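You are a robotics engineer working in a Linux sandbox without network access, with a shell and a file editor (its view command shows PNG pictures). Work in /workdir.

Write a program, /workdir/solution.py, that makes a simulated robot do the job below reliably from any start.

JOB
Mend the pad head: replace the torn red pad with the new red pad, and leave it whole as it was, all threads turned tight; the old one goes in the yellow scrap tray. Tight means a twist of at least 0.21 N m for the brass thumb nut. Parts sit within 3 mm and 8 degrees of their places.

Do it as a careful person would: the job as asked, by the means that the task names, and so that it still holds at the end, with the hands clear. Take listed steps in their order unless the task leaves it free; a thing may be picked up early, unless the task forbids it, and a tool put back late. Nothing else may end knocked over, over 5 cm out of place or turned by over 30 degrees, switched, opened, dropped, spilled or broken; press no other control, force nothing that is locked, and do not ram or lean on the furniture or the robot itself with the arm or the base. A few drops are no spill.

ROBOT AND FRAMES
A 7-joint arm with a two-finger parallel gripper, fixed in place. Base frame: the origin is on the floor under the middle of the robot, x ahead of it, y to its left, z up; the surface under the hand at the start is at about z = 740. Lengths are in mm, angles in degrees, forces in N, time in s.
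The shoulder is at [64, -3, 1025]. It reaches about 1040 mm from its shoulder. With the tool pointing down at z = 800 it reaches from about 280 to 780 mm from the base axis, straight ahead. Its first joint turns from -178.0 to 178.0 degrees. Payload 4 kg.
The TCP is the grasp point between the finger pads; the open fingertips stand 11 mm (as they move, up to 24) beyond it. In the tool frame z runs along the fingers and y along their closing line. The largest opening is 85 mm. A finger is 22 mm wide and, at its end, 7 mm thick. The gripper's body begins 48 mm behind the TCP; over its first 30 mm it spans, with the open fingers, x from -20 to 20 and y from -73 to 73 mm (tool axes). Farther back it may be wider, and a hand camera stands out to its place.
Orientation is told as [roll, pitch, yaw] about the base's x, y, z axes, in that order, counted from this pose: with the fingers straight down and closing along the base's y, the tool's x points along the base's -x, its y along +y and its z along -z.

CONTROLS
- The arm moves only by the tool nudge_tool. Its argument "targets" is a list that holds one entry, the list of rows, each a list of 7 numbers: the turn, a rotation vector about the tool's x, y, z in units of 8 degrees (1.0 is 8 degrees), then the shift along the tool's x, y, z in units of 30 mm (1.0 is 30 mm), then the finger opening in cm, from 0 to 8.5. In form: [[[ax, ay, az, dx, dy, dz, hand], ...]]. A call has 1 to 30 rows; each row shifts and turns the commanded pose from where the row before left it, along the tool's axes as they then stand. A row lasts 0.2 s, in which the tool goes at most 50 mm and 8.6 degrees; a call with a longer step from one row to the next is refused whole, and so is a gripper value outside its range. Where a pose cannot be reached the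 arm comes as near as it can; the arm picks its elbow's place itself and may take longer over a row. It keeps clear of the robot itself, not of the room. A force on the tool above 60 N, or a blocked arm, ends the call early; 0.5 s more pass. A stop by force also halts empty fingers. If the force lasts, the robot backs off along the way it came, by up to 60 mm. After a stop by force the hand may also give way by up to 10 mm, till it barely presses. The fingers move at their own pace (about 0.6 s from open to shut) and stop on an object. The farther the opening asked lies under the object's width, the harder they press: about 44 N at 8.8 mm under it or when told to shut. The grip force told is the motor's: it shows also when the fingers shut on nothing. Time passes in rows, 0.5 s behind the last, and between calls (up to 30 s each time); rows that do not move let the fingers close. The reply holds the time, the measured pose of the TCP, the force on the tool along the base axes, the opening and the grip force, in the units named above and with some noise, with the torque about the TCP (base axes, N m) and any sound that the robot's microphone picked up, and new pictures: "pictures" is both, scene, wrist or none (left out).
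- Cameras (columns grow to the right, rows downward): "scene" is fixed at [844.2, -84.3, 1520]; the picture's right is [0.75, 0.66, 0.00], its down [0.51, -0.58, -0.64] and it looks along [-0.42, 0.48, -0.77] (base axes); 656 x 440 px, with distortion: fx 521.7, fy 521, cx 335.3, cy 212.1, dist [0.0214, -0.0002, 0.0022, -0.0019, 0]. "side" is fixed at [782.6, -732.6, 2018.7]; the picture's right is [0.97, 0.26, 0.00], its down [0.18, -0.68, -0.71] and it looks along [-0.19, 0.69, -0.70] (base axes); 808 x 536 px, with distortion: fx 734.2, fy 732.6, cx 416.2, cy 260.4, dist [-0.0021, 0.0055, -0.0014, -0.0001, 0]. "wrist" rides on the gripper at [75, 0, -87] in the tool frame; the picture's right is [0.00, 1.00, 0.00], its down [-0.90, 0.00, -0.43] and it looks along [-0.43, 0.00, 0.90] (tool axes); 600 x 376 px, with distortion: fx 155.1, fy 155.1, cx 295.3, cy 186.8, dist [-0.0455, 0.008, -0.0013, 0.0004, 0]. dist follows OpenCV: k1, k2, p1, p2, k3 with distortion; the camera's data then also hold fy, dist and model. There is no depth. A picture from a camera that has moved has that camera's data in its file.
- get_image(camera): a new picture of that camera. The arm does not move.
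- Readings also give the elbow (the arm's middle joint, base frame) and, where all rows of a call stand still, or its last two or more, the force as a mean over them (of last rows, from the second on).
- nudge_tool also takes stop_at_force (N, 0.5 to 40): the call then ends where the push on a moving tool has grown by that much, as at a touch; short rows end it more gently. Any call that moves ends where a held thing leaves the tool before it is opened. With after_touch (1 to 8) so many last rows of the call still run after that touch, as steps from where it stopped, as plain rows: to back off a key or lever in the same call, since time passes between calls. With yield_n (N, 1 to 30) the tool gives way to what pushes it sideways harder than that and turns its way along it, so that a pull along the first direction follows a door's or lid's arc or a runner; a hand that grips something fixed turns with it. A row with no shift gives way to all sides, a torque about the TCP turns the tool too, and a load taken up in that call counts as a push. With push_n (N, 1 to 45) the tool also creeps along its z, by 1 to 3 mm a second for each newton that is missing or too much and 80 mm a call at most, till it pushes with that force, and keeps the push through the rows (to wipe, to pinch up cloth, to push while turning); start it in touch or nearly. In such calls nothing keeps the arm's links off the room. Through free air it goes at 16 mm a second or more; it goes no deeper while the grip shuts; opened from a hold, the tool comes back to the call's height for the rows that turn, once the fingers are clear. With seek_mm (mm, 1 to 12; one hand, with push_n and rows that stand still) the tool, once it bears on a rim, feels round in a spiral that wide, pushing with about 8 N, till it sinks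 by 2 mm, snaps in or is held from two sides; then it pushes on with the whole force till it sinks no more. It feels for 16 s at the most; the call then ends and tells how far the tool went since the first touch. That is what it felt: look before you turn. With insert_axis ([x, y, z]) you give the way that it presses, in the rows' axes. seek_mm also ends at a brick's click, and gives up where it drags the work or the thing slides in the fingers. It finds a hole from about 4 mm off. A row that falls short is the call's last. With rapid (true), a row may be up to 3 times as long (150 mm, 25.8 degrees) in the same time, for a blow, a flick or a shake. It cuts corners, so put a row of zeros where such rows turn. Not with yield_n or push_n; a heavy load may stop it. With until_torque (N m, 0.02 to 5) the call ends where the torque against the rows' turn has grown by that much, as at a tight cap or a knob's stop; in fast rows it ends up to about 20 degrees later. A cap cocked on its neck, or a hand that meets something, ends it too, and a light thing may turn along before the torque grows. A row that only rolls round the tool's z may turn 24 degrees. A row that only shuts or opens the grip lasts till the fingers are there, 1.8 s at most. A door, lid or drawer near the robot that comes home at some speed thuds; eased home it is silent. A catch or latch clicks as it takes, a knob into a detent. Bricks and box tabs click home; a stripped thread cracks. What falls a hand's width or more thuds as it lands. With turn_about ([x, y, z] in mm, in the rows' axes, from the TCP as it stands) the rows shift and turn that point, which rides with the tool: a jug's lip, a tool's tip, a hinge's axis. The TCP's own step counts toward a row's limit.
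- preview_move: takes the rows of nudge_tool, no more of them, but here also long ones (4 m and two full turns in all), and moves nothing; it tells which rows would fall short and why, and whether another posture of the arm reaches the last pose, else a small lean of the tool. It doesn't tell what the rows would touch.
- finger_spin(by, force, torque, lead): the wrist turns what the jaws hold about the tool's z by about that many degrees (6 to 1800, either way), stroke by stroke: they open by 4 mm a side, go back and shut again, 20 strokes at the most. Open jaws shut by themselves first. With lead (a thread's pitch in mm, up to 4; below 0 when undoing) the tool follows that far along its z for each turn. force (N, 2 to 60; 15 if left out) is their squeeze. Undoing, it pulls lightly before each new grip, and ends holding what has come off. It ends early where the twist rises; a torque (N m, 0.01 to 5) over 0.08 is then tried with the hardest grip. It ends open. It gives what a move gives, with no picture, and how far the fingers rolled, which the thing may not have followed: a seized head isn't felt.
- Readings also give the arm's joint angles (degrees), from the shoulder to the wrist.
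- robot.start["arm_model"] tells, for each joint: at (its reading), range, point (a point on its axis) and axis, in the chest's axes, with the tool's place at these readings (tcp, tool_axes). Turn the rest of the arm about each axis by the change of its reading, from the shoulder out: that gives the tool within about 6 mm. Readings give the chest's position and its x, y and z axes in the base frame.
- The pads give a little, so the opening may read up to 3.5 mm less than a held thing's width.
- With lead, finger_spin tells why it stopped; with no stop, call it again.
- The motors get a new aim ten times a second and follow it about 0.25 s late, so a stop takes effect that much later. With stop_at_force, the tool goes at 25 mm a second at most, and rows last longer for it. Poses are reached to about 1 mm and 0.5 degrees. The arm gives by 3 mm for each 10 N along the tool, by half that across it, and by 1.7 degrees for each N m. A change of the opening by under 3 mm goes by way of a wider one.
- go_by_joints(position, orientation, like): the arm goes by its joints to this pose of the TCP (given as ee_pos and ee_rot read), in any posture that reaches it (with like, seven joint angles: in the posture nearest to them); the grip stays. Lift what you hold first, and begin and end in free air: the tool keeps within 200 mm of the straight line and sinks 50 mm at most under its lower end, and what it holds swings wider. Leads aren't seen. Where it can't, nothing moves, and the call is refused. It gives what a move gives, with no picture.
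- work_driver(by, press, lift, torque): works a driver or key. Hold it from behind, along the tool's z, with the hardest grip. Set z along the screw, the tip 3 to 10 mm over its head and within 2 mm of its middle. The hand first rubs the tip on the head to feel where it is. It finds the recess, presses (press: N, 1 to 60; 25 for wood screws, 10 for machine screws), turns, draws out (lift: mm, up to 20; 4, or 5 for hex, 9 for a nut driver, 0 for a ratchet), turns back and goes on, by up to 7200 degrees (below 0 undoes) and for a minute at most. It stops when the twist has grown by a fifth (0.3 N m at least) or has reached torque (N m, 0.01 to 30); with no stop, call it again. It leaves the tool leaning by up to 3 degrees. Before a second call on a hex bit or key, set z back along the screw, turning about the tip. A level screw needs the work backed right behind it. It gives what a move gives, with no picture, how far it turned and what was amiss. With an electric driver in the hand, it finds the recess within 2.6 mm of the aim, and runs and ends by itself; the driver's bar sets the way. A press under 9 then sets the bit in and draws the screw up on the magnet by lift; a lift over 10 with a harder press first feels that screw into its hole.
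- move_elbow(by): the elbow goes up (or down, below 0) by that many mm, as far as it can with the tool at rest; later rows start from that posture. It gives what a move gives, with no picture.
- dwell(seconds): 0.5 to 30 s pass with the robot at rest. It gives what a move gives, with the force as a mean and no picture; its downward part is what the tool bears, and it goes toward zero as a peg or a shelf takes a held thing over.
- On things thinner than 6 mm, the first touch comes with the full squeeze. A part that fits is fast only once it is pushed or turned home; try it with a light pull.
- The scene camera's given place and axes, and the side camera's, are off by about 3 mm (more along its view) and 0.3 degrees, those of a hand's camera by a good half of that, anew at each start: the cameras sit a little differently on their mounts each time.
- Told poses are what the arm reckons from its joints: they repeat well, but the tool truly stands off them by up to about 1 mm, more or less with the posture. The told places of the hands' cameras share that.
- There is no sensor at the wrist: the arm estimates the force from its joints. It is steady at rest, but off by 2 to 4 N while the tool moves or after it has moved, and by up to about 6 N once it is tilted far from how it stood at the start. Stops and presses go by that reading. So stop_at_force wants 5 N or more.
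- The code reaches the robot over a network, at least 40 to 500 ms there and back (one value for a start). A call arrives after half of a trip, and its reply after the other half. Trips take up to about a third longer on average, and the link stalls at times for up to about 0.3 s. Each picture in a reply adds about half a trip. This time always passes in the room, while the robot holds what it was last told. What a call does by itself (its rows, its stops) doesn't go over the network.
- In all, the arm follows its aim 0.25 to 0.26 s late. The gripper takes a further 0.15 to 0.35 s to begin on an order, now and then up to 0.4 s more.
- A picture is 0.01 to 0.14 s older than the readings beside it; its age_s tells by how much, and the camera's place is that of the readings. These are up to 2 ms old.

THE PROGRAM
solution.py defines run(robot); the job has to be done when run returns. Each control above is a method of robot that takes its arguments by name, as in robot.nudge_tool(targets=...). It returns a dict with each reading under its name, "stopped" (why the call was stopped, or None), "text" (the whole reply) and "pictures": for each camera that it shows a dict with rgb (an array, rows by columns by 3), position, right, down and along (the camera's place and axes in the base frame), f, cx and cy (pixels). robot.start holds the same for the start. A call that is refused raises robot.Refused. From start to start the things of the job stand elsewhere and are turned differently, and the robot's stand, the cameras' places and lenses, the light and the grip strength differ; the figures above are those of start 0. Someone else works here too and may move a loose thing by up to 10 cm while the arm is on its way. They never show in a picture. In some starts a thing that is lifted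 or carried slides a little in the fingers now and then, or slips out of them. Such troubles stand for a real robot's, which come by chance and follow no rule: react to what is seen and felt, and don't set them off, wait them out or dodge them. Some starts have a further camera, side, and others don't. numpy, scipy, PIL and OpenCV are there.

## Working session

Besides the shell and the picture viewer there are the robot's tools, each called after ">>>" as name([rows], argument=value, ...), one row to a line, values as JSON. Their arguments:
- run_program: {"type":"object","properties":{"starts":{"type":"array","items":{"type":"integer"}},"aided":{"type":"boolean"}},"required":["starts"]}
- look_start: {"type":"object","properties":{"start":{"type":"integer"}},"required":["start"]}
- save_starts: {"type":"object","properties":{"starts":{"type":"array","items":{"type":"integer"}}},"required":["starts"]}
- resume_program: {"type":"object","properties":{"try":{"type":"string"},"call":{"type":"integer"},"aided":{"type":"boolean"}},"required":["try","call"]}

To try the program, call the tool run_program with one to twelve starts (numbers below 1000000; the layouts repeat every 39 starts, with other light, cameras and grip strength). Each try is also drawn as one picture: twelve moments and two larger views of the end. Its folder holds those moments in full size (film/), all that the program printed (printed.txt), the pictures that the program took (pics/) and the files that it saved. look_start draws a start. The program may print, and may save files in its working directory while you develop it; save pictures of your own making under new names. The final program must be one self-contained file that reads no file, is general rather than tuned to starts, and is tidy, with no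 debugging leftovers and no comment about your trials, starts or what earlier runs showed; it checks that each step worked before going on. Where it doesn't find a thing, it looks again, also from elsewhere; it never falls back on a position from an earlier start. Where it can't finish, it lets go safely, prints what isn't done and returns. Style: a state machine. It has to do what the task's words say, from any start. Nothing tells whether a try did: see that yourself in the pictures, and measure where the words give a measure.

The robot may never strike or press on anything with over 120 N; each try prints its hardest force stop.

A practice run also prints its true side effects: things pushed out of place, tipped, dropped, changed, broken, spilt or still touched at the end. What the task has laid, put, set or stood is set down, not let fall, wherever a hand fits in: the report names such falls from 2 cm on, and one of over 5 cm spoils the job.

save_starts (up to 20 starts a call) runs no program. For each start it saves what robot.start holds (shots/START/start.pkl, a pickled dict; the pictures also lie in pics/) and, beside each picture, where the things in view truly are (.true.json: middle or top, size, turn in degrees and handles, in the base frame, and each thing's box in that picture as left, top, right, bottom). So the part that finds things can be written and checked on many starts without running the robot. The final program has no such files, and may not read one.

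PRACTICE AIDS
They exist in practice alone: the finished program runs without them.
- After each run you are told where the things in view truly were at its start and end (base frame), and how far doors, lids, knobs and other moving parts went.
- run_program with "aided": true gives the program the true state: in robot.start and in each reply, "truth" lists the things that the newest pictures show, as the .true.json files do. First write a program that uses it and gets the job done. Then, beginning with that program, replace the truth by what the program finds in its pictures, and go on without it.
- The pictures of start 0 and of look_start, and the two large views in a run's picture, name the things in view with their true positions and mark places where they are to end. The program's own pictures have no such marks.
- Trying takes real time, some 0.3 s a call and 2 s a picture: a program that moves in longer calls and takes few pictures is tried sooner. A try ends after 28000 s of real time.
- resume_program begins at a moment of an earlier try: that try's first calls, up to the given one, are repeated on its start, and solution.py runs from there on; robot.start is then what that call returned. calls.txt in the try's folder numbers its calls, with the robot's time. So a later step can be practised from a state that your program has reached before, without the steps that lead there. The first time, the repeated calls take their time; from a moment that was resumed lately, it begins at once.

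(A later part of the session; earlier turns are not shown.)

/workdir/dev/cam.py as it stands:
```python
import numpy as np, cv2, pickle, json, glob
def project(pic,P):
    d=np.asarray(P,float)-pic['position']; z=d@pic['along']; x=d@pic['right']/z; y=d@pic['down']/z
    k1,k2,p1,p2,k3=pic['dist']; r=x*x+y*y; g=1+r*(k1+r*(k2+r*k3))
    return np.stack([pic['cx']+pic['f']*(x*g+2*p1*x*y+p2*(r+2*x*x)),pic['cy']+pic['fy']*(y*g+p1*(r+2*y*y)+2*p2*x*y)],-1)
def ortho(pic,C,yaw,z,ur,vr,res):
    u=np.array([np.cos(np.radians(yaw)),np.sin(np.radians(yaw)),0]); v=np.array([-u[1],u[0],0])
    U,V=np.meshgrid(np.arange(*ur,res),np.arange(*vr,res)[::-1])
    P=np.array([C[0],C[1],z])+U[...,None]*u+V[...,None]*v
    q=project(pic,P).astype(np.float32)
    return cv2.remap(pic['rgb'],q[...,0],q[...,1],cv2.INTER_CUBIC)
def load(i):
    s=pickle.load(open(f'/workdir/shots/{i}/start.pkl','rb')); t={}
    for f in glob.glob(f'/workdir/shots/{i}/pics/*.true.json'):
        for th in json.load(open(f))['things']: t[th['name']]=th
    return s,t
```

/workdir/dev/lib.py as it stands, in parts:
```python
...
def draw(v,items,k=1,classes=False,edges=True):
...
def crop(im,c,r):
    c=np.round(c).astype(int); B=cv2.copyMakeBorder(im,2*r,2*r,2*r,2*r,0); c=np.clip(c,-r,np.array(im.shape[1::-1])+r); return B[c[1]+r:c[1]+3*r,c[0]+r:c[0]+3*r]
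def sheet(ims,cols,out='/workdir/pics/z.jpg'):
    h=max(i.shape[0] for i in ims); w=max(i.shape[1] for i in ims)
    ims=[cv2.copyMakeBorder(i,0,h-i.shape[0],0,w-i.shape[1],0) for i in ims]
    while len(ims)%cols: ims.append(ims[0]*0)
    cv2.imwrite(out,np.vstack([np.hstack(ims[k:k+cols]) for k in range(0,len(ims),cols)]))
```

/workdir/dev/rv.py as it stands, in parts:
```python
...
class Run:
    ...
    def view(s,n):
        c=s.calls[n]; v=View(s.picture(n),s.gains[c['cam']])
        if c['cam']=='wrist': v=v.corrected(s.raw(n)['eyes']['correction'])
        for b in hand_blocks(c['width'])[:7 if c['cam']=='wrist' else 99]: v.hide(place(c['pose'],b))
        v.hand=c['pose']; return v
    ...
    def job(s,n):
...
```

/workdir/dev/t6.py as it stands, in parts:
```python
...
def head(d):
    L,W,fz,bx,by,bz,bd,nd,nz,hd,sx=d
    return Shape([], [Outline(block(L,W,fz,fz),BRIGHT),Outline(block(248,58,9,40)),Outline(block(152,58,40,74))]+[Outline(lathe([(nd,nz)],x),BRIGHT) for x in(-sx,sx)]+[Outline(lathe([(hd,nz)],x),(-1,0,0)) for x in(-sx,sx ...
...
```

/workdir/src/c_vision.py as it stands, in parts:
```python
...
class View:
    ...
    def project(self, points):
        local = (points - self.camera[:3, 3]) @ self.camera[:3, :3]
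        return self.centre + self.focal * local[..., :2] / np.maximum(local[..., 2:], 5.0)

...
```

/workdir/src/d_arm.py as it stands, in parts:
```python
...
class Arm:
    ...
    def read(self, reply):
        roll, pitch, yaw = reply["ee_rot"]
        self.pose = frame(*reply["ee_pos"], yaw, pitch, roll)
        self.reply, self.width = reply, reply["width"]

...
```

View /workdir/runs/013_start74/film.png

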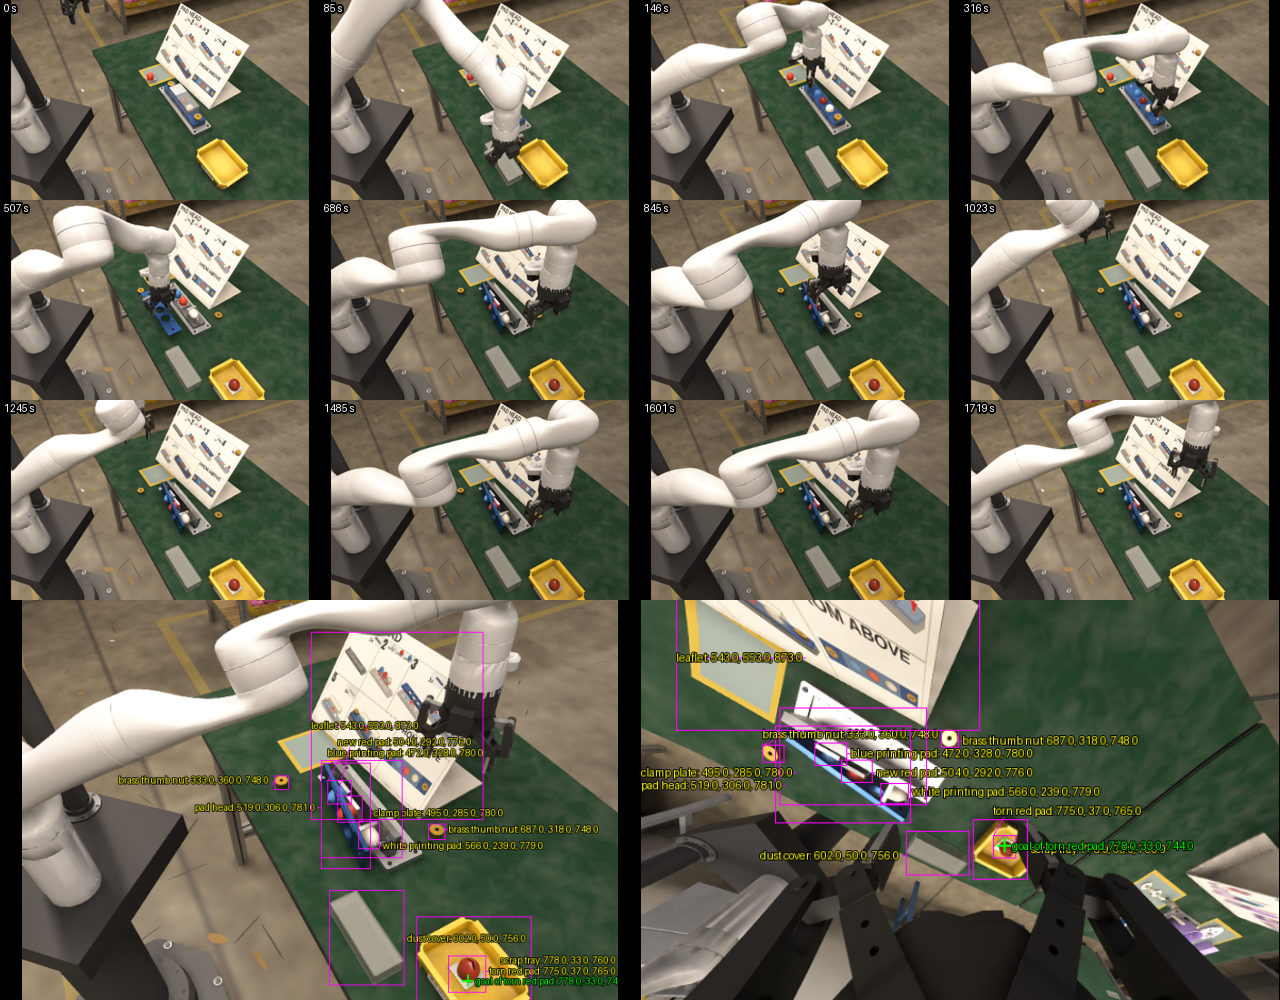

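```bash
cd /workdir; export OMP_NUM_THREADS=1; cat dev/lib.py; sed -n 225,331p runs/013_start74/log.txt | cut -c1-200 | grep -v "quality" | awk 'NR%1==0' | cut -c1-170
```

```text
import sys,glob,time,pickle,json
sys.path.insert(0,'/workdir/dev')
from cam import load
for _f in sorted(glob.glob('/workdir/src/[a-y]_*.py')): exec(compile(open(_f).read(),_f,'exec'))
np.set_printoptions(precision=2,suppress=True,linewidth=200)
_G={}
def gains(s,cam='wrist'):
    if (s,cam) not in _G: _G[s,cam]=white_balance(load(s)[0]['pictures'][cam]['rgb'])
    return _G[s,cam]
def pv(run,name,cam='wrist'):
    p=pickle.load(open(f'/workdir/runs/{run}/{name}.pkl','rb')); v=View(p,gains(int(run.split('start')[1]),cam)); v.pic=p
    v.hand=np.eye(4); v.hand[:3,3]=p['tcp']; v.hand[:3,:3]=p['R'] if p['R'][2,2]>0 else p['R']@np.diag([-1,1,-1])
    v.truth={}
    for t in p['truth'] or []: v.truth.setdefault(t['name'],[]).append(t)
    if cam=='wrist' and 'finger_blocks' in globals():
        for b in hand_blocks(p['width'])[:7]: v.hide(place(v.hand,b))
    return v
def tpose(t):
    if 'top' in t: return frame(t['top'][0],t['top'][1],740,t['yaw'])
    return frame(t['centre'][0],t['centre'][1],t['foot_top_z'][0],t['yaw'])
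PAL=np.array([[0,110,0],[0,0,255],[0,220,255],[255,80,0],[230,230,230],[60,90,130],[0,0,0]],np.uint8)
def draw(v,items,k=1,classes=False,edges=True):
    im=PAL[v.classes] if classes else np.clip(v.rgb[...,::-1],0,255).astype(np.uint8)
    im=cv2.resize(im,None,fx=k,fy=k,interpolation=cv2.INTER_CUBIC).copy()
    for shape,pose in items:
        if edges and shape.outlines:
            pts,n,e,ok=match_edges(v,shape,pose,1.5)
            for q,o in zip((v.project(place(pose,pts))+.5)*k-.5,ok): cv2.circle(im,tuple(np.round(q*8).astype(int).tolist()),8,(255,0,255) if o else (255,255,0),-1,cv2.LINE_AA,3)
        else:
            for p in shape.patches:
                cv2.polylines(im,[cv2.convexHull(np.round(((v.project(place(pose,p.points))+.5)*k-.5)*8).astype(np.int32))],True,(255,0,255),1,cv2.LINE_AA,3)
    return im
def crop(im,c,r):
    c=np.round(c).astype(int); B=cv2.copyMakeBorder(im,2*r,2*r,2*r,2*r,0); c=np.clip(c,-r,np.array(im.shape[1::-1])+r); return B[c[1]+r:c[1]+3*r,c[0]+r:c[0]+3*r]
def sheet(ims,cols,out='/workdir/pics/z.jpg'):
    h=max(i.shape[0] for i in ims); w=max(i.shape[1] for i in ims)
    ims=[cv2.copyMakeBorder(i,0,h-i.shape[0],0,w-i.shape[1],0) for i in ims]
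    while len(ims)%cols: ims.append(ims[0]*0)
    cv2.imwrite(out,np.vstack([np.hstack(ims[k:k+cols]) for k in range(0,len(ims),cols)]))
    grasp w33.5 (12.5, 33) tilt 0 [ 0.    0.   35.58  0.    0.    0.  ] open 51.5
  #153 nudge18  t372.1 p[538.1, 324.4, 840.9] r[0.0, 0.2, -44.7] F[0.4, -0.5, -0.1] Tz0.0 w51.3 g0.0 j3 -61.0 j7 67.9 e1229 
  #154 nudge2  t373.1 p[537.4, 324.3, 834.6] r[0.0, 0.2, -45.2] F[-0.2, -0.6, 0.3] Tz-0.11 w51.3 g0.1 j3 -60.6 j7 67.2 e1226 
  #155 nudge8 {'stop_at_force': 8.0} t375.2 p[536.7, 324.9, 799.9] r[-0.3, -0.1, -44.9] F[-1.3, -0.4, 0.8] Tz0.06 w51.3 g0.0 j3 -59.6 j7 65.6 e1207 
  #156 nudge1  t376.0 p[536.8, 324.7, 799.9] r[-0.3, -0.1, -44.9] F[-1.48, -0.81, 0.53] Tz-0.02 w51.3 g0.1 j3 -59.6 j7 65.6 e1207 
  #157 nudge2  t377.0 p[537.9, 325.0, 797.9] r[-0.3, -0.1, -44.9] F[-0.9, -0.8, 1.5] Tz0.06 w51.3 g0.0 j3 -59.5 j7 65.7 e1206 
  #158 nudge2  t378.4 p[537.9, 324.6, 798.0] r[0.3, 0.0, -44.9] F[-0.76, -0.92, 0.23] Tz-0.09 w33.9 g19.8 j3 -59.6 j7 65.4 e1207 
== LIFT torn pad call 158 t 378.4 cpu 15
  #159 nudge6 {'stop_at_force': 16} t380.7 p[537.6, 324.3, 815.3] r[0.2, -0.4, -44.9] F[-2.3, -1.9, -1.4] Tz0.02 w33.6 g21.1 j3 -60.0 j7 65.9 e1217 
== SCRAP torn pad call 159 t 380.7 cpu 15
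  #160 nudge1 {'pictures': 'wrist'} t381.4 p[537.6, 324.3, 815.2] r[0.2, -0.4, -44.9] F[-2.29, -1.73, -1.19] Tz-0.02 w33.6 g21.7 j3 -60.0 j7 65.9 e1217 
  #161 get_image {'camera': 'scene'}
  #162 get_image {'camera': 'side'}
  #163 nudge21  t386.8 p[726.2, 101.9, 823.7] r[0.5, -0.2, -44.9] F[-0.33, -0.04, -0.33] Tz0.0 w33.3 g20.9 j3 -59.5 j7 105.5 e1162 
  #164 nudge1 {'pictures': 'wrist'} t387.6 p[726.2, 101.9, 823.6] r[0.4, -0.2, -44.9] F[-1.52, 0.28, -0.34] Tz0.0 w33.3 g21.2 j3 -59.5 j7 105.5 e1162 
  #165 get_image {'camera': 'scene'}
  #166 get_image {'camera': 'side'}
  #167 nudge10  t390.6 p[704.7, 24.3, 852.5] r[0.1, 0.0, -44.9] F[-0.62, 0.2, 0.1] Tz-0.03 w33.3 g20.6 j3 -61.4 j7 108.2 e1191 
  #168 nudge1 {'pictures': 'wrist'} t391.4 p[704.7, 24.4, 852.4] r[0.1, 0.0, -44.9] F[0.01, -0.24, 0.03] Tz-0.07 w33.3 g21.1 j3 -61.4 j7 108.2 e1191 
  #169 nudge9  t393.9 p[763.5, 22.5, 864.5] r[0.1, 0.0, -44.9] F[-0.87, 0.06, -0.8] Tz-0.09 w33.3 g20.5 j3 -58.5 j7 122.0 e1149 
  #170 nudge1 {'pictures': 'wrist'} t394.6 p[763.5, 22.5, 864.6] r[0.1, 0.0, -44.9] F[-1.18, 0.31, -0.78] Tz-0.13 w33.3 g20.9 j3 -58.5 j7 122.0 e1149 
  #171 nudge8  t398.1 p[765.9, 46.2, 823.9] r[0.4, -0.2, -44.9] F[-0.4, 0.8, 0.5] Tz0.05 w33.3 g20.9 j3 -57.4 j7 118.4 e1133 
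  #172 nudge1 {'pictures': 'wrist'} t398.9 p[765.9, 46.3, 823.7] r[0.3, -0.2, -44.9] F[-0.83, 0.59, 0.24] Tz0.02 w33.3 g21.5 j3 -57.4 j7 118.4 e1133 
  #173 nudge1 {'pictures': 'wrist'} t399.7 p[765.9, 46.3, 823.8] r[0.4, -0.2, -44.9] F[-0.78, 0.65, -0.05] Tz-0.02 w33.3 g20.9 j3 -57.4 j7 118.4 e1133 
    fit PAD n1 sup 0.04 step [-1.98  0.75  0.01 -0.62  1.75 -0.03] -> [764.44  48.36 788.3  -45.02   1.55  -0.52]
    fit PAD n1 sup 0.54 step [-5.83  0.03 -8.34  0.68 11.7   0.17] -> [761.23  50.56 779.94 -44.72  11.5    0.81]
    fit PAD n1 sup 0.57 step [ -2.46   0.79   1.58  -0.47   1.81 -15.64] -> [762.02  50.84 778.7  -42.58  12.59   3.29]
    SLID torn pad [-5.48  0.78 -9.58  2.91 12.85  2.02]
  #174 nudge3  t401.2 p[772.9, 40.4, 834.5] r[-2.4, -12.9, -44.6] F[-1.7, 0.5, 0.4] Tz-0.07 w33.3 g20.2 j3 -54.2 j7 107.2 e1165 
  #175 nudge2  t402.2 p[773.2, 40.3, 811.5] r[-2.4, -12.8, -44.6] F[0.1, -1.2, -0.1] Tz-0.05 w33.3 g21.0 j3 -53.4 j7 106.2 e1155 
  #176 nudge4 {'stop_at_force': 8.0} t403.6 p[773.3, 40.6, 794.6] r[-2.5, -12.8, -44.6] F[-0.3, 1.4, 0.5] Tz-0.17 w33.3 g20.6 j3 -52.7 j7 105.5 e1148 
  #177 nudge14 {'stop_at_force': 6} t405.2 p[773.7, 40.4, 790.3] r[-2.4, -12.8, -44.6] F[-1.5, -0.3, 1.2] Tz0.02 w33.3 g20.6 j3 -52.5 j7 105.3 e1146 stopped in row 5: the
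  #178 nudge2  t406.6 p[773.7, 40.4, 790.3] r[-2.4, -12.8, -44.6] F[-1.19, -0.89, 0.69] Tz0.02 w47.1 g0.1 j3 -52.5 j7 105.3 e1146 
  #179 nudge4  t408.0 p[768.9, 47.5, 824.1] r[-2.4, -12.8, -44.6] F[-0.6, -0.8, 1.1] Tz0.04 w47.1 g0.1 j3 -52.7 j7 105.6 e1166 
  #180 nudge7  t410.0 p[765.5, 36.2, 855.8] r[0.2, 0.0, -44.9] F[-0.59, -0.55, 0.09] Tz0.08 w85.2 g0.0 j3 -57.5 j7 121.2 e1144 
  #181 nudge1 {'pictures': 'wrist'} t410.7 p[765.5, 36.1, 855.9] r[0.2, 0.0, -44.9] F[-0.29, -0.73, 0.44] Tz0.01 w85.2 g0.0 j3 -57.5 j7 121.2 e1144 
  #182 nudge8  t413.0 p[758.3, -23.8, 876.8] r[0.2, 0.0, -44.9] F[-1.03, 0.26, 0.37] Tz-0.09 w85.2 g0.1 j3 -57.0 j7 125.2 e1161 
  #183 nudge1 {'pictures': 'wrist'} t413.8 p[758.3, -23.9, 876.7] r[0.2, 0.0, -44.9] F[-1.87, 0.09, 1.36] Tz-0.08 w85.2 g0.1 j3 -57.0 j7 125.2 e1160 
== NEXT new pad call 183 t 413.8 cpu 18
== LOCATE new pad call 183 t 413.8 cpu 18
  #184 nudge27  t420.1 p[338.9, 449.9, 845.2] r[0.3, 0.2, -124.8] F[-0.8, 0.8, -0.4] Tz0.0 w85.2 g0.0 j3 -42.8 j7 -30.7 e1305 
  #185 nudge1 {'pictures': 'wrist'} t420.8 p[338.9, 449.9, 845.3] r[0.3, 0.2, -124.8] F[-0.92, 0.6, -0.41] Tz0.07 w85.2 g0.1 j3 -42.8 j7 -30.7 e1305 
  #186 nudge17  t424.9 p[426.3, 376.7, 845.5] r[0.1, -0.1, -45.1] F[-1.6, 0.27, -1.25] Tz0.17 w85.2 g0.0 j3 -61.1 j7 51.0 e1261 
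  #187 nudge1 {'pictures': 'wrist'} t425.7 p[426.3, 376.8, 845.6] r[0.1, -0.1, -45.1] F[-1.72, 0.28, -1.2] Tz0.02 w85.2 g0.1 j3 -61.1 j7 50.9 e1261 
  #188 nudge8  t427.9 p[338.2, 366.3, 845.1] r[0.1, -0.1, -45.1] F[-1.15, -0.88, -1.45] Tz0.02 w85.2 g0.1 j3 -62.5 j7 38.4 e1293 
  #189 nudge1 {'pictures': 'wrist'} t428.7 p[338.2, 366.3, 845.1] r[0.1, -0.1, -45.1] F[-0.32, -0.41, -0.97] Tz0.02 w85.2 g0.0 j3 -62.5 j7 38.4 e1293 
  #190 nudge9  t431.2 p[344.9, 458.4, 845.0] r[0.1, -0.1, -45.1] F[-0.67, -1.6, -1.09] Tz0.1 w85.2 g0.1 j3 -59.9 j7 40.4 e1257 
  #191 nudge1 {'pictures': 'wrist'} t432.0 p[344.9, 458.3, 845.0] r[0.1, -0.1, -45.1] F[-1.26, -1.53, -1.43] Tz0.04 w85.2 g0.0 j3 -59.9 j7 40.4 e1257 
    pinpoint new pad sup 1.34 [345.94 454.91 740.5  141.13   0.     0.  ] tilt 0 cpu 5.3
== PICK new pad call 191 t 432.0 cpu 23
    grasp w42 (3.7, 12) tilt 0 [  0.   0.  26. 180.   0.   0.] open 60
  #192 nudge6  t439.7 p[346.8, 454.4, 818.2] r[0.2, -0.1, -38.8] F[-1.4, -0.4, -0.4] Tz-0.08 w60.3 g0.2 j3 -60.4 j7 44.5 e1239 
  #193 nudge1 {'pictures': 'wrist'} t440.4 p[346.6, 454.5, 818.3] r[0.2, -0.1, -38.8] F[-0.62, -0.49, -0.4] Tz-0.07 w60.3 g0.1 j3 -60.4 j7 44.4 e1240 
    fit PAD n1 sup 1.00 step [0.55 0.16 0.   0.   0.   0.42] -> [345.41 455.13 740.5  141.55   0.     0.  ]
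  #194 nudge2  t441.5 p[345.8, 455.1, 812.6] r[-0.1, 0.0, -38.5] F[-1.5, -1.0, 0.9] Tz-0.09 w60.3 g0.1 j3 -60.1 j7 44.7 e1236 
  #195 nudge10 {'stop_at_force': 8.0} t444.1 p[345.8, 455.1, 767.6] r[-0.2, 0.0, -38.5] F[0.0, -0.4, 0.6] Tz0.0 w60.3 g0.1 j3 -57.0 j7 43.0 e1214 
  #196 nudge1  t444.9 p[346.0, 455.0, 768.3] r[-0.1, 0.0, -38.5] F[-0.15, -0.96, -0.02] Tz0.07 w60.3 g0.0 j3 -57.0 j7 43.0 e1215 
  #197 nudge2  t445.8 p[344.7, 454.8, 766.3] r[-0.1, 0.0, -38.5] F[-0.3, 0.5, -0.1] Tz0.06 w60.3 g0.1 j3 -56.9 j7 42.8 e1214 
  #198 nudge2  t447.2 p[344.9, 454.7, 766.8] r[-0.1, 0.1, -38.5] F[-0.81, 0.69, -0.21] Tz-0.14 w42.0 g31.0 j3 -56.9 j7 42.8 e1214 
  #199 nudge1 {'pictures': 'wrist'} t448.0 p[344.9, 454.8, 766.8] r[-0.1, 0.1, -38.5] F[-1.45, 0.52, -0.26] Tz-0.14 w42.0 g31.4 j3 -56.9 j7 42.8 e1214 
    fit PAD n1 sup 0.98 step [-0.3   1.03  0.    0.    0.    0.26] -> [345.   454.14 740.5  141.82   0.     0.  ]
== LIFT new pad call 199 t 448.0 cpu 23
  #200 nudge6 {'stop_at_force': 16} t449.9 p[345.2, 455.5, 783.8] r[-0.1, 0.0, -38.5] F[-0.6, -0.7, -0.5] Tz-0.02 w42.0 g30.8 j3 -57.7 j7 43.7 e1224 
== FIT new pad call 200 t 449.9 cpu 23
  #201 nudge19  t454.3 p[536.9, 325.4, 808.1] r[0.0, 0.0, -45.2] F[-0.2, 0.0, 0.9] Tz-0.08 w42.0 g31.5 j3 -58.8 j7 66.0 e1216 
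  #202 nudge1 {'pictures': 'wrist'} t455.0 p[536.8, 325.4, 807.9] r[0.0, 0.0, -45.2] F[-0.79, 0.49, 1.06] Tz-0.07 w42.0 g31.5 j3 -58.8 j7 66.0 e1215 
    fit PAD n1 sup 0.93 step [-0.19 -0.08 -0.91  0.41  2.13 -0.04] -> [536.7  324.81 780.69 -44.91   2.03   0.51]
  #203 nudge2  t456.1 p[536.6, 325.5, 804.8] r[0.0, 0.0, -45.1] F[0.3, 0.5, 0.9] Tz0.04 w42.0 g31.3 j3 -58.6 j7 65.9 e1214 
  #204 nudge2 {'stop_at_force': 8.0} t457.1 p[537.8, 325.2, 799.8] r[-0.4, 0.3, -45.7] F[-2.1, -1.1, -0.1] Tz-0.1 w42.0 g30.9 j3 -59.5 j7 65.4 e1207 
  #205 nudge2  t458.1 p[537.5, 325.1, 798.7] r[-0.4, 0.2, -45.7] F[-0.9, -0.1, 0.5] Tz-0.05 w42.0 g31.0 j3 -59.4 j7 65.3 e1206 
  #206 nudge2  t459.0 p[537.1, 325.4, 796.8] r[0.1, 0.0, -45.2] F[-1.0, -0.3, 0.4] Tz0.06 w42.0 g31.2 j3 -59.2 j7 65.2 e1207 
  #207 nudge2  t460.0 p[536.8, 325.4, 795.6] r[0.0, 0.0, -45.2] F[-1.0, 0.0, 1.5] Tz0.06 w42.0 g30.9 j3 -59.2 j7 65.2 e1206 
  #208 nudge9 {'stop_at_force': 5} t462.8 p[537.7, 325.5, 791.1] r[-0.3, 0.2, -45.1] F[-1.0, 1.3, 2.3] Tz0.1 w42.0 g30.5 j3 -58.9 j7 65.6 e1203 stopped in row 9: the forc
  #209 nudge1  t463.6 p[537.7, 325.5, 791.1] r[-0.3, 0.2, -45.1] F[-0.75, 1.45, 1.54] Tz0.1 w42.0 g31.0 j3 -58.9 j7 65.6 e1203 
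  #210 nudge3 {'push_n': 8, 'seek_mm': 3} t472.8 p[535.8, 325.2, 789.0] r[1.2, 0.2, -45.0] F[-1.04, 0.19, 7.63] Tz0.19 w42.0 g31.3 j3 -57.9 j7 64.7 e1210 the tool went si
  #211 nudge1  t473.6 p[535.8, 325.2, 789.1] r[1.2, 0.2, -45.0] F[1.28, 0.36, 0.86] Tz0.13 w42.0 g31.2 j3 -57.9 j7 64.7 e1210 
  #212 nudge2  t475.0 p[535.7, 325.2, 789.0] r[1.2, 0.2, -45.0] F[0.83, -0.2, 0.02] Tz-0.02 w56.1 g0.0 j3 -57.9 j7 64.7 e1210 
  #213 nudge6  t476.7 p[535.1, 324.0, 841.2] r[1.2, 0.2, -45.0] F[-0.4, -0.5, -0.4] Tz-0.1 w56.1 g0.0 j3 -59.9 j7 67.0 e1237 
== CHECK new pad call 213 t 476.7 cpu 24
  #214 nudge17  t480.7 p[531.4, 316.4, 856.9] r[0.1, -0.1, -125.1] F[-0.54, -0.43, 0.1] Tz-0.15 w85.2 g0.1 j3 -44.3 j7 -4.2 e1283 
  #215 nudge1 {'pictures': 'wrist'} t481.5 p[531.4, 316.4, 856.8] r[0.1, -0.1, -125.1] F[-0.5, -0.75, 0.02] Tz-0.12 w85.2 g0.0 j3 -44.3 j7 -4.2 e1283 
  #216 nudge17  t485.6 p[618.2, 243.1, 856.3] r[0.0, 0.0, -45.3] F[-0.13, 1.04, -0.03] Tz-0.16 w85.2 g0.0 j3 -59.9 j7 82.4 e1221 
  #217 nudge1 {'pictures': 'wrist'} t486.4 p[618.3, 243.2, 856.6] r[0.0, 0.0, -45.3] F[-0.54, 0.75, -0.11] Tz-0.18 w85.2 g0.0 j3 -59.9 j7 82.4 e1221 
  #218 nudge8  t488.6 p[530.0, 232.8, 856.8] r[0.0, 0.0, -45.3] F[-0.53, -0.77, -0.45] Tz-0.15 w85.2 g0.0 j3 -62.3 j7 70.6 e1265 
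  #219 nudge1 {'pictures': 'wrist'} t489.4 p[530.1, 232.8, 856.6] r[0.0, 0.0, -45.3] F[-0.6, -0.81, -0.32] Tz-0.13 w85.2 g0.1 j3 -62.3 j7 70.6 e1265 
  #220 nudge9  t491.9 p[537.5, 324.4, 856.1] r[-0.2, 0.0, -45.2] F[-0.17, -0.77, -0.22] Tz0.06 w85.2 g0.0 j3 -60.3 j7 68.4 e1239 
  #221 nudge1 {'pictures': 'wrist'} t492.6 p[537.5, 324.4, 856.3] r[-0.2, 0.0, -45.2] F[-0.13, -0.28, 0.03] Tz0.04 w85.2 g0.0 j3 -60.3 j7 68.4 e1239 
    fit PAD n4 sup 0.81 step [ 0.05 -0.98 -0.35 -0.86 -1.4  -0.25] -> [536.52 324.04 762.15 -45.22  -1.4   -0.86]
== NEXT clamp plate call 221 t 492.6 cpu 24
== PICK clamp plate call 221 t 492.6 cpu 24
```

```bash
cd /workdir; export OMP_NUM_THREADS=1; cat > /tmp/a.py <<'E'
exec(open('/workdir/dev/rv.py').read())
r=Run('013_start74'); j=r.job(232); h=j.bench.head.pose
ims=[]
for n in (202,215,219,221,232,258):
    v=r.view(n); im=draw(v,[],2.2); ims.append(crop(im,v.project(h[:3,3]+(0,0,35))*2.2,230))
sheet(ims,3)
E
python3 /tmp/a.py; for s in 68 69 99 39; do echo $s; awk '/== FIT clamp plate/{c=1} /== CHECK clamp/{c=0} c' runs/013_start$s/log.txt | cut -c1-130; done
```

```text
68
== FIT clamp plate call 243 t 568.0 cpu 24
  #244 nudge11  t570.9 p[466.6, 467.2, 837.9] r[-0.1, -0.2, -44.9] F[1.76, -0.59, -3.64] Tz0.04 w56.0 g40.3 j3 -50.8 j7 61.2 e1226
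  #245 nudge1 {'pictures': 'wrist'} t571.7 p[466.5, 467.1, 837.9] r[-0.1, -0.2, -44.9] F[1.47, -0.98, -3.7] Tz0.04 w56.0 g40.2 j3 
    fit PLATE n1 sup 0.92 step [ 0.17  0.28 -0.16  0.06  0.06 -0.05] -> [466.43 466.72 816.74 -45.02   0.06   0.06]
  #246 nudge2  t572.9 p[467.7, 467.2, 835.2] r[-0.1, -0.2, -44.9] F[1.1, 0.2, -3.0] Tz-0.02 w56.0 g40.0 j3 -50.7 j7 61.2 e1224 
  #247 nudge3 {'stop_at_force': 8.0} t574.2 p[467.3, 467.4, 824.4] r[-0.1, -0.2, -44.9] F[1.8, 0.6, -2.9] Tz0.0 w56.0 g40.6 j3 -50
  #248 nudge2  t575.2 p[466.9, 467.2, 823.7] r[-0.1, -0.2, -44.9] F[1.8, -0.5, -2.6] Tz0.05 w56.0 g40.7 j3 -50.2 j7 60.8 e1219 
  #249 nudge2  t576.3 p[467.2, 467.4, 820.6] r[-0.1, -0.2, -44.9] F[1.1, 0.0, -1.9] Tz0.06 w56.0 g39.8 j3 -50.1 j7 60.7 e1218 
  #250 nudge2  t577.4 p[467.3, 467.6, 820.1] r[-0.1, -0.2, -44.9] F[1.8, -1.0, -1.5] Tz0.05 w56.0 g40.2 j3 -50.1 j7 60.7 e1218 
  #251 nudge9 {'stop_at_force': 5} t579.9 p[466.7, 467.6, 813.8] r[-0.1, -0.2, -44.8] F[-0.6, 0.3, -1.7] Tz-0.03 w56.0 g40.3 j3 -4
  #252 nudge19 {'stop_at_force': 6} t583.9 p[466.5, 467.6, 797.5] r[-0.1, 0.1, -44.6] F[2.3, 0.8, -1.6] Tz0.03 w56.0 g40.1 j3 -50.
  #253 nudge1  t584.8 p[467.0, 467.7, 797.7] r[-0.1, 0.2, -44.7] F[1.35, 0.53, -1.92] Tz0.0 w56.0 g40.4 j3 -50.8 j7 59.9 e1204 
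  #254 nudge3 {'push_n': 8, 'seek_mm': 3} t602.2 p[466.0, 467.0, 794.0] r[0.3, 0.3, -44.9] F[1.18, 1.53, 4.51] Tz0.72 w56.0 g39.9 
  #255 nudge1  t603.1 p[466.0, 467.0, 794.0] r[0.3, 0.3, -45.0] F[0.91, 7.77, 3.92] Tz0.73 w56.0 g40.3 j3 -48.9 j7 59.9 e1208 
  #256 nudge2  t605.0 p[466.0, 466.9, 794.0] r[0.2, 0.3, -44.8] F[0.96, 0.03, -0.5] Tz0.04 w70.5 g0.0 j3 -48.9 j7 60.1 e1208 
  #257 nudge3  t606.3 p[468.1, 460.8, 812.4] r[0.0, 0.1, -45.2] F[0.5, -1.3, -0.5] Tz0.04 w70.5 g0.1 j3 -49.2 j7 60.6 e1219 
69
== FIT clamp plate call 252 t 604.3 cpu 26
  #253 nudge16  t608.3 p[431.4, 430.4, 837.7] r[0.2, 0.2, -44.9] F[-1.06, 0.15, -2.7] Tz-0.09 w56.1 g41.2 j3 -51.7 j7 55.7 e1258 
  #254 nudge1 {'pictures': 'wrist'} t609.3 p[431.4, 430.5, 837.8] r[0.2, 0.2, -44.9] F[-1.0, 0.3, -3.41] Tz-0.08 w56.1 g41.1 j3 -5
    fit PLATE n1 sup 0.90 step [-0.01  0.03 -0.36 -0.35 -0.08 -0.02] -> [431.22 429.92 815.84 -45.02  -0.18  -0.35]
  #255 nudge2  t610.8 p[431.5, 430.4, 834.3] r[0.2, 0.2, -44.9] F[-2.4, 0.0, -2.6] Tz-0.13 w56.1 g41.4 j3 -51.5 j7 55.6 e1257 
  #256 nudge3 {'stop_at_force': 8.0} t612.1 p[431.6, 431.1, 823.5] r[0.2, 0.6, -45.0] F[-0.5, 1.5, -3.0] Tz-0.05 w56.1 g41.2 j3 -5
  #257 nudge2  t613.4 p[431.4, 431.3, 822.8] r[0.2, 0.6, -44.9] F[-0.2, 0.4, -4.5] Tz-0.12 w56.1 g41.1 j3 -51.1 j7 55.4 e1251 
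  #258 nudge2  t614.6 p[430.9, 430.5, 819.6] r[0.2, 0.6, -45.0] F[-0.6, 0.1, -2.0] Tz-0.05 w56.1 g41.4 j3 -51.0 j7 55.2 e1250 
  #259 nudge2  t615.8 p[431.4, 431.3, 818.6] r[0.2, 0.1, -45.0] F[-0.2, 1.6, -1.9] Tz-0.1 w56.1 g41.9 j3 -50.6 j7 55.0 e1250 
  #260 nudge2  t617.0 p[431.4, 431.1, 818.0] r[0.2, 0.1, -45.0] F[0.0, 1.8, -2.2] Tz-0.09 w56.1 g41.1 j3 -50.6 j7 55.0 e1249 
  #261 nudge8 {'stop_at_force': 5} t619.4 p[430.9, 430.6, 812.3] r[0.2, 0.1, -44.9] F[0.1, 0.4, -1.6] Tz0.09 w56.1 g41.5 j3 -50.3 
  #262 nudge19 {'stop_at_force': 6} t624.3 p[431.7, 431.1, 793.2] r[0.2, 0.1, -44.9] F[-1.1, 2.5, -2.3] Tz-0.13 w56.1 g40.8 j3 -49
  #263 nudge1  t625.3 p[431.1, 430.3, 793.4] r[0.2, 0.1, -45.0] F[-0.51, 1.55, -2.91] Tz-0.13 w56.1 g41.2 j3 -49.2 j7 54.1 e1239 
  #264 nudge1  t626.3 p[431.0, 430.4, 793.3] r[0.2, 0.1, -44.9] F[-0.07, 1.4, -3.62] Tz-0.14 w56.1 g41.6 j3 -49.2 j7 54.1 e1239 
  #265 nudge2  t627.9 p[431.3, 430.6, 793.3] r[0.3, 0.4, -45.0] F[0.27, 1.78, -1.73] Tz-0.16 w70.5 g0.0 j3 -49.3 j7 54.3 e1238 
  #266 nudge4  t629.5 p[430.6, 430.6, 819.3] r[0.3, 0.4, -45.0] F[-1.2, 0.2, -3.0] Tz-0.01 w70.5 g0.0 j3 -50.3 j7 55.3 e1252 
99
== FIT clamp plate call 243 t 553.2 cpu 25
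  #244 nudge11  t556.1 p[537.7, 466.8, 836.7] r[-0.2, -0.2, -45.0] F[-0.38, 0.44, -3.8] Tz-0.21 w56.0 g33.6 j3 -38.9 j7 75.7 e1204
  #245 nudge1 {'pictures': 'wrist'} t556.9 p[537.7, 466.7, 836.5] r[-0.2, -0.2, -45.0] F[-0.51, 0.43, -3.84] Tz-0.11 w56.0 g33.3 j
    fit PLATE n1 sup 0.94 step [ 0.25  0.2  -0.25  0.41 -0.17 -0.04] -> [537.09 466.88 815.15 -45.2   -0.17   0.41]
  #246 nudge2  t558.0 p[537.6, 466.8, 833.3] r[-0.2, -0.2, -45.0] F[0.3, 0.1, -3.5] Tz0.06 w56.0 g33.4 j3 -38.8 j7 75.7 e1203 
  #247 nudge3 {'stop_at_force': 8.0} t559.2 p[538.0, 466.7, 822.4] r[-0.2, -0.2, -44.5] F[0.1, 0.1, -3.3] Tz0.1 w56.0 g33.8 j3 -38
  #248 nudge2  t560.3 p[537.9, 466.8, 821.9] r[-0.2, -0.2, -44.5] F[0.1, -0.2, -3.2] Tz0.18 w56.0 g33.4 j3 -38.6 j7 75.9 e1198 
  #249 nudge2  t561.3 p[537.9, 467.0, 819.6] r[-0.2, -0.2, -45.0] F[0.0, 0.1, -3.1] Tz0.18 w56.0 g33.5 j3 -38.5 j7 75.4 e1197 
  #250 nudge2  t562.3 p[536.8, 467.5, 817.6] r[-0.2, -0.2, -45.0] F[-0.2, 0.4, -3.4] Tz0.22 w56.0 g33.5 j3 -38.5 j7 75.2 e1196 
  #251 nudge2  t563.3 p[537.8, 467.0, 816.8] r[-0.2, -0.2, -45.0] F[-0.4, 0.5, -3.5] Tz-0.11 w56.0 g34.4 j3 -38.4 j7 75.3 e1196 
  #252 nudge7 {'stop_at_force': 5} t565.4 p[537.3, 466.9, 811.1] r[-0.3, -0.2, -44.5] F[-1.1, 0.3, -3.0] Tz0.06 w56.0 g33.7 j3 -38
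  #253 nudge19 {'stop_at_force': 6} t569.6 p[537.2, 467.4, 795.7] r[-0.4, -0.6, -44.7] F[-1.2, 0.6, -0.5] Tz0.16 w56.0 g33.6 j3 -3
  #254 nudge1  t570.4 p[537.3, 467.4, 795.9] r[-0.4, -0.5, -44.7] F[-1.23, 0.6, -1.07] Tz0.08 w56.0 g33.2 j3 -37.7 j7 75.1 e1187 
  #255 nudge3 {'push_n': 8, 'seek_mm': 3} t581.4 p[538.0, 467.7, 792.2] r[-0.7, 1.1, -44.4] F[-1.95, 0.72, 4.63] Tz-0.03 w56.0 g33
  #256 nudge1  t582.2 p[538.0, 467.7, 792.2] r[-0.7, 1.1, -44.4] F[-0.36, 0.52, -0.49] Tz-0.05 w56.0 g34.2 j3 -37.8 j7 76.8 e1182 
  #257 nudge2  t583.6 p[537.9, 467.5, 792.2] r[-0.7, 1.1, -44.3] F[0.04, 0.3, -0.25] Tz-0.08 w70.4 g0.1 j3 -37.8 j7 76.9 e1182 
  #258 nudge4  t585.0 p[538.9, 467.4, 818.2] r[-0.7, 1.1, -44.2] F[-0.2, 1.3, -0.9] Tz0.01 w70.4 g0.1 j3 -38.1 j7 77.6 e1193 
39
== FIT clamp plate call 249 t 529.7 cpu 24
  #250 nudge11  t532.5 p[464.5, 467.3, 836.8] r[0.0, 0.1, -44.8] F[-0.67, -1.12, -1.88] Tz-0.04 w56.2 g30.6 j3 -36.4 j7 67.6 e1253
  #251 nudge1 {'pictures': 'wrist'} t533.2 p[464.5, 467.3, 836.9] r[0.0, 0.1, -44.8] F[0.16, -0.77, -1.35] Tz-0.03 w56.2 g30.4 j3 
    fit PLATE n1 sup 0.89 step [ 0.17 -0.25  0.03  0.14 -0.47 -0.05] -> [465.12 467.56 815.53 -44.93  -0.47   0.04]
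  #252 nudge2  t534.3 p[465.8, 467.1, 833.8] r[0.0, 0.1, -44.8] F[-0.9, -0.6, -1.8] Tz-0.07 w56.2 g30.2 j3 -36.3 j7 67.6 e1251 
  #253 nudge3 {'stop_at_force': 8.0} t535.5 p[465.8, 466.9, 822.6] r[0.0, 0.1, -44.8] F[-0.2, 0.0, -1.6] Tz0.22 w56.2 g30.5 j3 -35
  #254 nudge2  t536.4 p[465.6, 466.7, 821.7] r[0.0, 0.1, -44.8] F[-0.5, -0.6, -1.1] Tz0.15 w56.2 g30.4 j3 -35.9 j7 67.3 e1246 
  #255 nudge2  t537.4 p[465.5, 466.8, 819.5] r[0.0, 0.1, -44.8] F[-1.2, -1.5, -2.1] Tz0.05 w56.2 g30.3 j3 -35.8 j7 67.3 e1245 
  #256 nudge2  t538.4 p[466.0, 466.7, 818.7] r[0.5, 0.0, -44.8] F[-0.5, 0.1, -1.7] Tz0.08 w56.2 g29.7 j3 -35.7 j7 66.9 e1247 
  #257 nudge2  t539.4 p[465.5, 467.2, 816.2] r[0.3, 0.0, -44.8] F[-1.4, -0.5, -2.3] Tz0.16 w56.2 g29.8 j3 -35.7 j7 66.9 e1245 
  #258 nudge2  t540.3 p[464.6, 467.0, 816.2] r[-0.1, 0.1, -44.8] F[-1.5, 0.0, -2.4] Tz-0.13 w56.2 g30.1 j3 -35.7 j7 67.1 e1244 
  #259 nudge2  t541.3 p[465.9, 466.6, 816.4] r[-0.1, 0.1, -44.8] F[-1.0, -0.3, -3.5] Tz-0.11 w56.2 g30.5 j3 -35.7 j7 67.3 e1244 
  #260 nudge6 {'stop_at_force': 5} t543.0 p[465.1, 467.1, 811.6] r[-0.1, 0.1, -44.8] F[-1.5, 0.7, 0.1] Tz-0.13 w56.2 g30.5 j3 -35.
  #261 nudge19 {'stop_at_force': 6} t547.6 p[465.2, 467.7, 792.6] r[-0.1, 0.1, -44.8] F[0.2, -1.2, -1.9] Tz0.01 w56.2 g30.1 j3 -35
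  #262 nudge1  t548.3 p[465.3, 467.9, 792.6] r[-0.1, 0.1, -44.8] F[-0.16, -1.01, -1.61] Tz0.06 w56.2 g30.1 j3 -35.5 j7 66.3 e1231 
  #263 nudge1  t549.1 p[465.3, 467.9, 792.6] r[-0.1, 0.1, -44.8] F[-0.8, -0.5, -2.7] Tz0.03 w56.2 g29.6 j3 -35.5 j7 66.3 e1231 
  #264 nudge2  t550.4 p[465.4, 467.0, 792.3] r[0.3, 0.4, -44.8] F[-1.73, 0.28, 1.02] Tz0.03 w70.6 g0.1 j3 -35.7 j7 66.2 e1233 
  #265 nudge4  t551.8 p[465.8, 467.3, 818.0] r[0.3, 0.4, -44.8] F[0.4, -0.9, 0.0] Tz-0.17 w70.6 g0.1 j3 -36.3 j7 67.0 e1245 
```

View /workdir/pics/z.jpg

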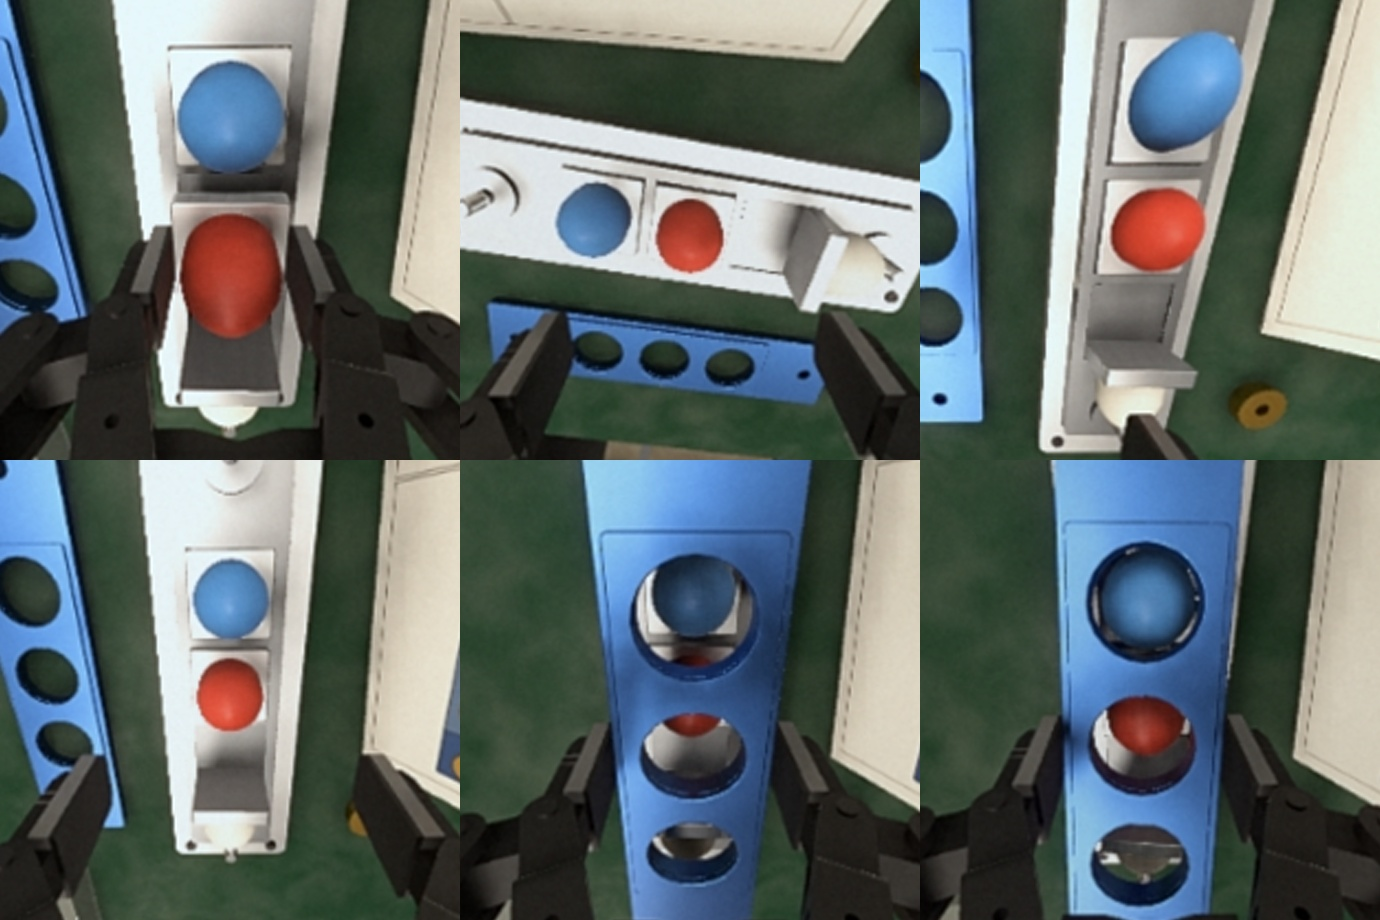

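```bash
cd /workdir; export OMP_NUM_THREADS=1; awk '/== PICK clamp plate/{c++} /== PICK torn/{exit} c' runs/013_start74/log.txt | grep -v quality | cut -c1-170; cat > /tmp/a.py <<'E'
exec(open('/workdir/dev/rv.py').read())
r=Run('013_start74'); j=r.job(232); h=j.bench.head.pose
ims=[]
ns=[n for n in range(120,170) if 'pic' in r.calls[n]]
print([(n,r.calls[n]['cam']) for n in ns])
for n in ns[:15]:
    v=r.view(n); k=1.6 if r.calls[n]['cam']=='wrist' else 2; im=draw(v,[],k); im=crop(im,v.project(h[:3,3]+(0,0,35))*k,140).copy(); cv2.putText(im,str(n),(3,14),0,.5,(0,255,255),1); ims.append(im)
sheet(ims,5)
E
python3 /tmp/a.py
```

```text
== PICK clamp plate call 126 t 329.5 cpu 13
    grasp w56 (1.5, 9) tilt 0 [ 0.   0.  21.3  0.   0.   0. ] open 74
  #127 nudge13  t332.7 p[537.1, 324.5, 818.3] r[0.2, 0.1, -45.1] F[-0.41, -0.59, 0.57] Tz0.08 w74.1 g0.0 j3 -60.4 j7 66.0 e1218 
  #128 nudge2  t333.7 p[537.7, 325.2, 812.1] r[0.2, 0.0, -45.1] F[-0.5, -0.3, -0.2] Tz-0.07 w74.1 g0.1 j3 -60.0 j7 65.8 e1214 
  #129 nudge4 {'stop_at_force': 8.0} t335.1 p[536.6, 325.3, 794.5] r[-0.2, -0.3, -45.1] F[0.0, -0.6, -0.1] Tz0.04 w74.1 g0.0 j3 -58.8 j7 65.1 e1206 
  #130 nudge1  t335.8 p[536.8, 325.2, 794.9] r[-0.1, -0.4, -45.1] F[-0.65, -0.37, 0.38] Tz-0.05 w74.1 g0.1 j3 -58.8 j7 65.1 e1207 
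  #131 nudge2  t336.8 p[537.2, 324.2, 792.7] r[0.1, 0.1, -45.1] F[-1.9, 0.4, 1.3] Tz0.04 w74.1 g0.0 j3 -58.9 j7 65.3 e1205 
  #132 nudge2  t339.1 p[537.4, 324.2, 792.9] r[-0.2, 0.1, -45.1] F[-2.06, -0.1, 1.25] Tz-0.14 w56.1 g39.7 j3 -58.9 j7 65.5 e1205 
== LIFT clamp plate call 132 t 339.1 cpu 13
  #133 nudge13 {'stop_at_force': 16} t342.3 p[538.0, 325.0, 829.4] r[-0.2, 0.3, -45.1] F[-0.1, -1.0, -4.8] Tz-0.02 w56.1 g38.9 j3 -60.2 j7 67.3 e1223 
== PARK clamp plate call 133 t 342.3 cpu 13
  #134 nudge1 {'pictures': 'wrist'} t343.1 p[537.8, 324.8, 828.5] r[-0.3, 0.3, -45.1] F[-0.59, -0.96, -4.43] Tz0.07 w56.1 g39.2 j3 -60.2 j7 67.3 e1223 
    fit PLATE n1 sup 0.91 step [ 0.01 -0.91  0.02 -0.41 -0.12 -0.1 ] -> [536.86 324.75 807.12 -45.08   0.08  -0.51]
    SLID clamp plate [ 0.01 -0.91  0.02 -0.41 -0.12 -0.1 ]
  #135 nudge11  t346.3 p[461.2, 246.2, 810.1] r[-0.3, 0.3, -45.1] F[0.0, 0.3, -1.5] Tz-0.1 w56.1 g39.2 j3 -61.5 j7 57.8 e1263 
  #136 nudge1 {'pictures': 'wrist'} t347.1 p[461.3, 246.3, 810.2] r[-0.3, 0.3, -45.1] F[-0.11, 0.05, -1.44] Tz-0.12 w56.1 g39.6 j3 -61.5 j7 57.8 e1263 
    fit PLATE n1 sup 1.00 step [ 0.06  0.13 -0.23 -0.59 -0.01  0.03] -> [460.49 246.3  788.59 -45.05   0.07  -1.1 ]
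  #137 nudge1 {'pictures': 'wrist'} t347.9 p[461.3, 246.3, 810.2] r[-0.3, 0.3, -45.1] F[-0.07, 0.23, -1.51] Tz-0.09 w56.1 g39.8 j3 -61.5 j7 57.8 e1263 
  #138 get_image {'camera': 'scene'}
  #139 get_image {'camera': 'side'}
  #140 nudge2  t349.5 p[460.3, 246.3, 784.5] r[0.0, 0.3, -44.7] F[-0.8, -0.2, -2.6] Tz0.06 w56.1 g39.4 j3 -60.2 j7 55.7 e1247 
  #141 nudge4 {'stop_at_force': 8.0} t350.8 p[460.5, 246.7, 767.4] r[-0.1, 0.2, -44.6] F[-1.9, -0.6, -1.7] Tz-0.03 w56.1 g39.5 j3 -58.6 j7 54.7 e1239 
  #142 nudge14 {'stop_at_force': 6} t352.9 p[460.4, 247.4, 762.0] r[-0.1, 0.2, -44.7] F[-1.7, -0.5, -1.7] Tz-0.05 w56.1 g39.6 j3 -58.0 j7 54.2 e1236 stopped in row 7: the
  #143 nudge2  t354.2 p[460.5, 247.4, 762.1] r[0.0, 0.2, -44.7] F[-2.12, -0.59, -0.79] Tz-0.02 w70.5 g0.0 j3 -58.0 j7 54.3 e1236 
  #144 nudge4  t355.6 p[460.4, 246.5, 787.8] r[0.0, 0.2, -44.7] F[-1.2, -1.4, 0.7] Tz0.0 w70.5 g0.1 j3 -60.0 j7 56.2 e1251 
== NEXT torn pad call 144 t 355.6 cpu 14
== FIND_TORN torn pad call 144 t 355.6 cpu 14
  #145 nudge10  t358.2 p[579.2, 282.2, 851.8] r[0.0, 0.2, -44.7] F[-0.27, -1.08, 0.77] Tz-0.05 w85.2 g0.0 j3 -61.4 j7 75.4 e1225 
  #146 nudge1 {'pictures': 'wrist'} t359.0 p[579.1, 282.3, 851.8] r[0.0, 0.2, -44.7] F[-0.63, -0.95, 1.02] Tz-0.09 w85.2 g0.0 j3 -61.4 j7 75.4 e1226 
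  #147 get_image {'camera': 'scene'}
  #148 get_image {'camera': 'side'}
  #149 nudge15  t363.0 p[705.7, 24.3, 851.2] r[0.0, 0.2, -44.7] F[-1.15, -0.25, -0.51] Tz-0.06 w85.2 g0.0 j3 -60.9 j7 108.9 e1190 
  #150 nudge1 {'pictures': 'wrist'} t363.8 p[705.8, 24.4, 851.3] r[0.0, 0.2, -44.7] F[-1.34, 0.42, -0.47] Tz-0.08 w85.2 g0.1 j3 -60.9 j7 108.9 e1190 
  #151 nudge8  t366.1 p[764.5, 23.0, 862.7] r[-0.1, 0.2, -44.7] F[-0.82, -0.62, 1.29] Tz0.03 w85.2 g0.2 j3 -57.9 j7 123.0 e1145 
  #152 nudge1 {'pictures': 'wrist'} t366.9 p[764.5, 23.2, 862.9] r[0.0, 0.2, -44.7] F[-0.63, -1.21, 1.28] Tz0.05 w85.2 g0.1 j3 -57.9 j7 123.0 e1145 
[(120, 'scene'), (121, 'side'), (134, 'wrist'), (136, 'wrist'), (137, 'wrist'), (138, 'scene'), (139, 'side'), (146, 'wrist'), (147, 'scene'), (148, 'side'), (150, 'wrist'), (152, 'wrist'), (160, 'wrist'), (161, 'scene'), (162, 'side'), (164, 'wrist'), (165, 'scene'), (166, 'side'), (168, 'wrist')]
```

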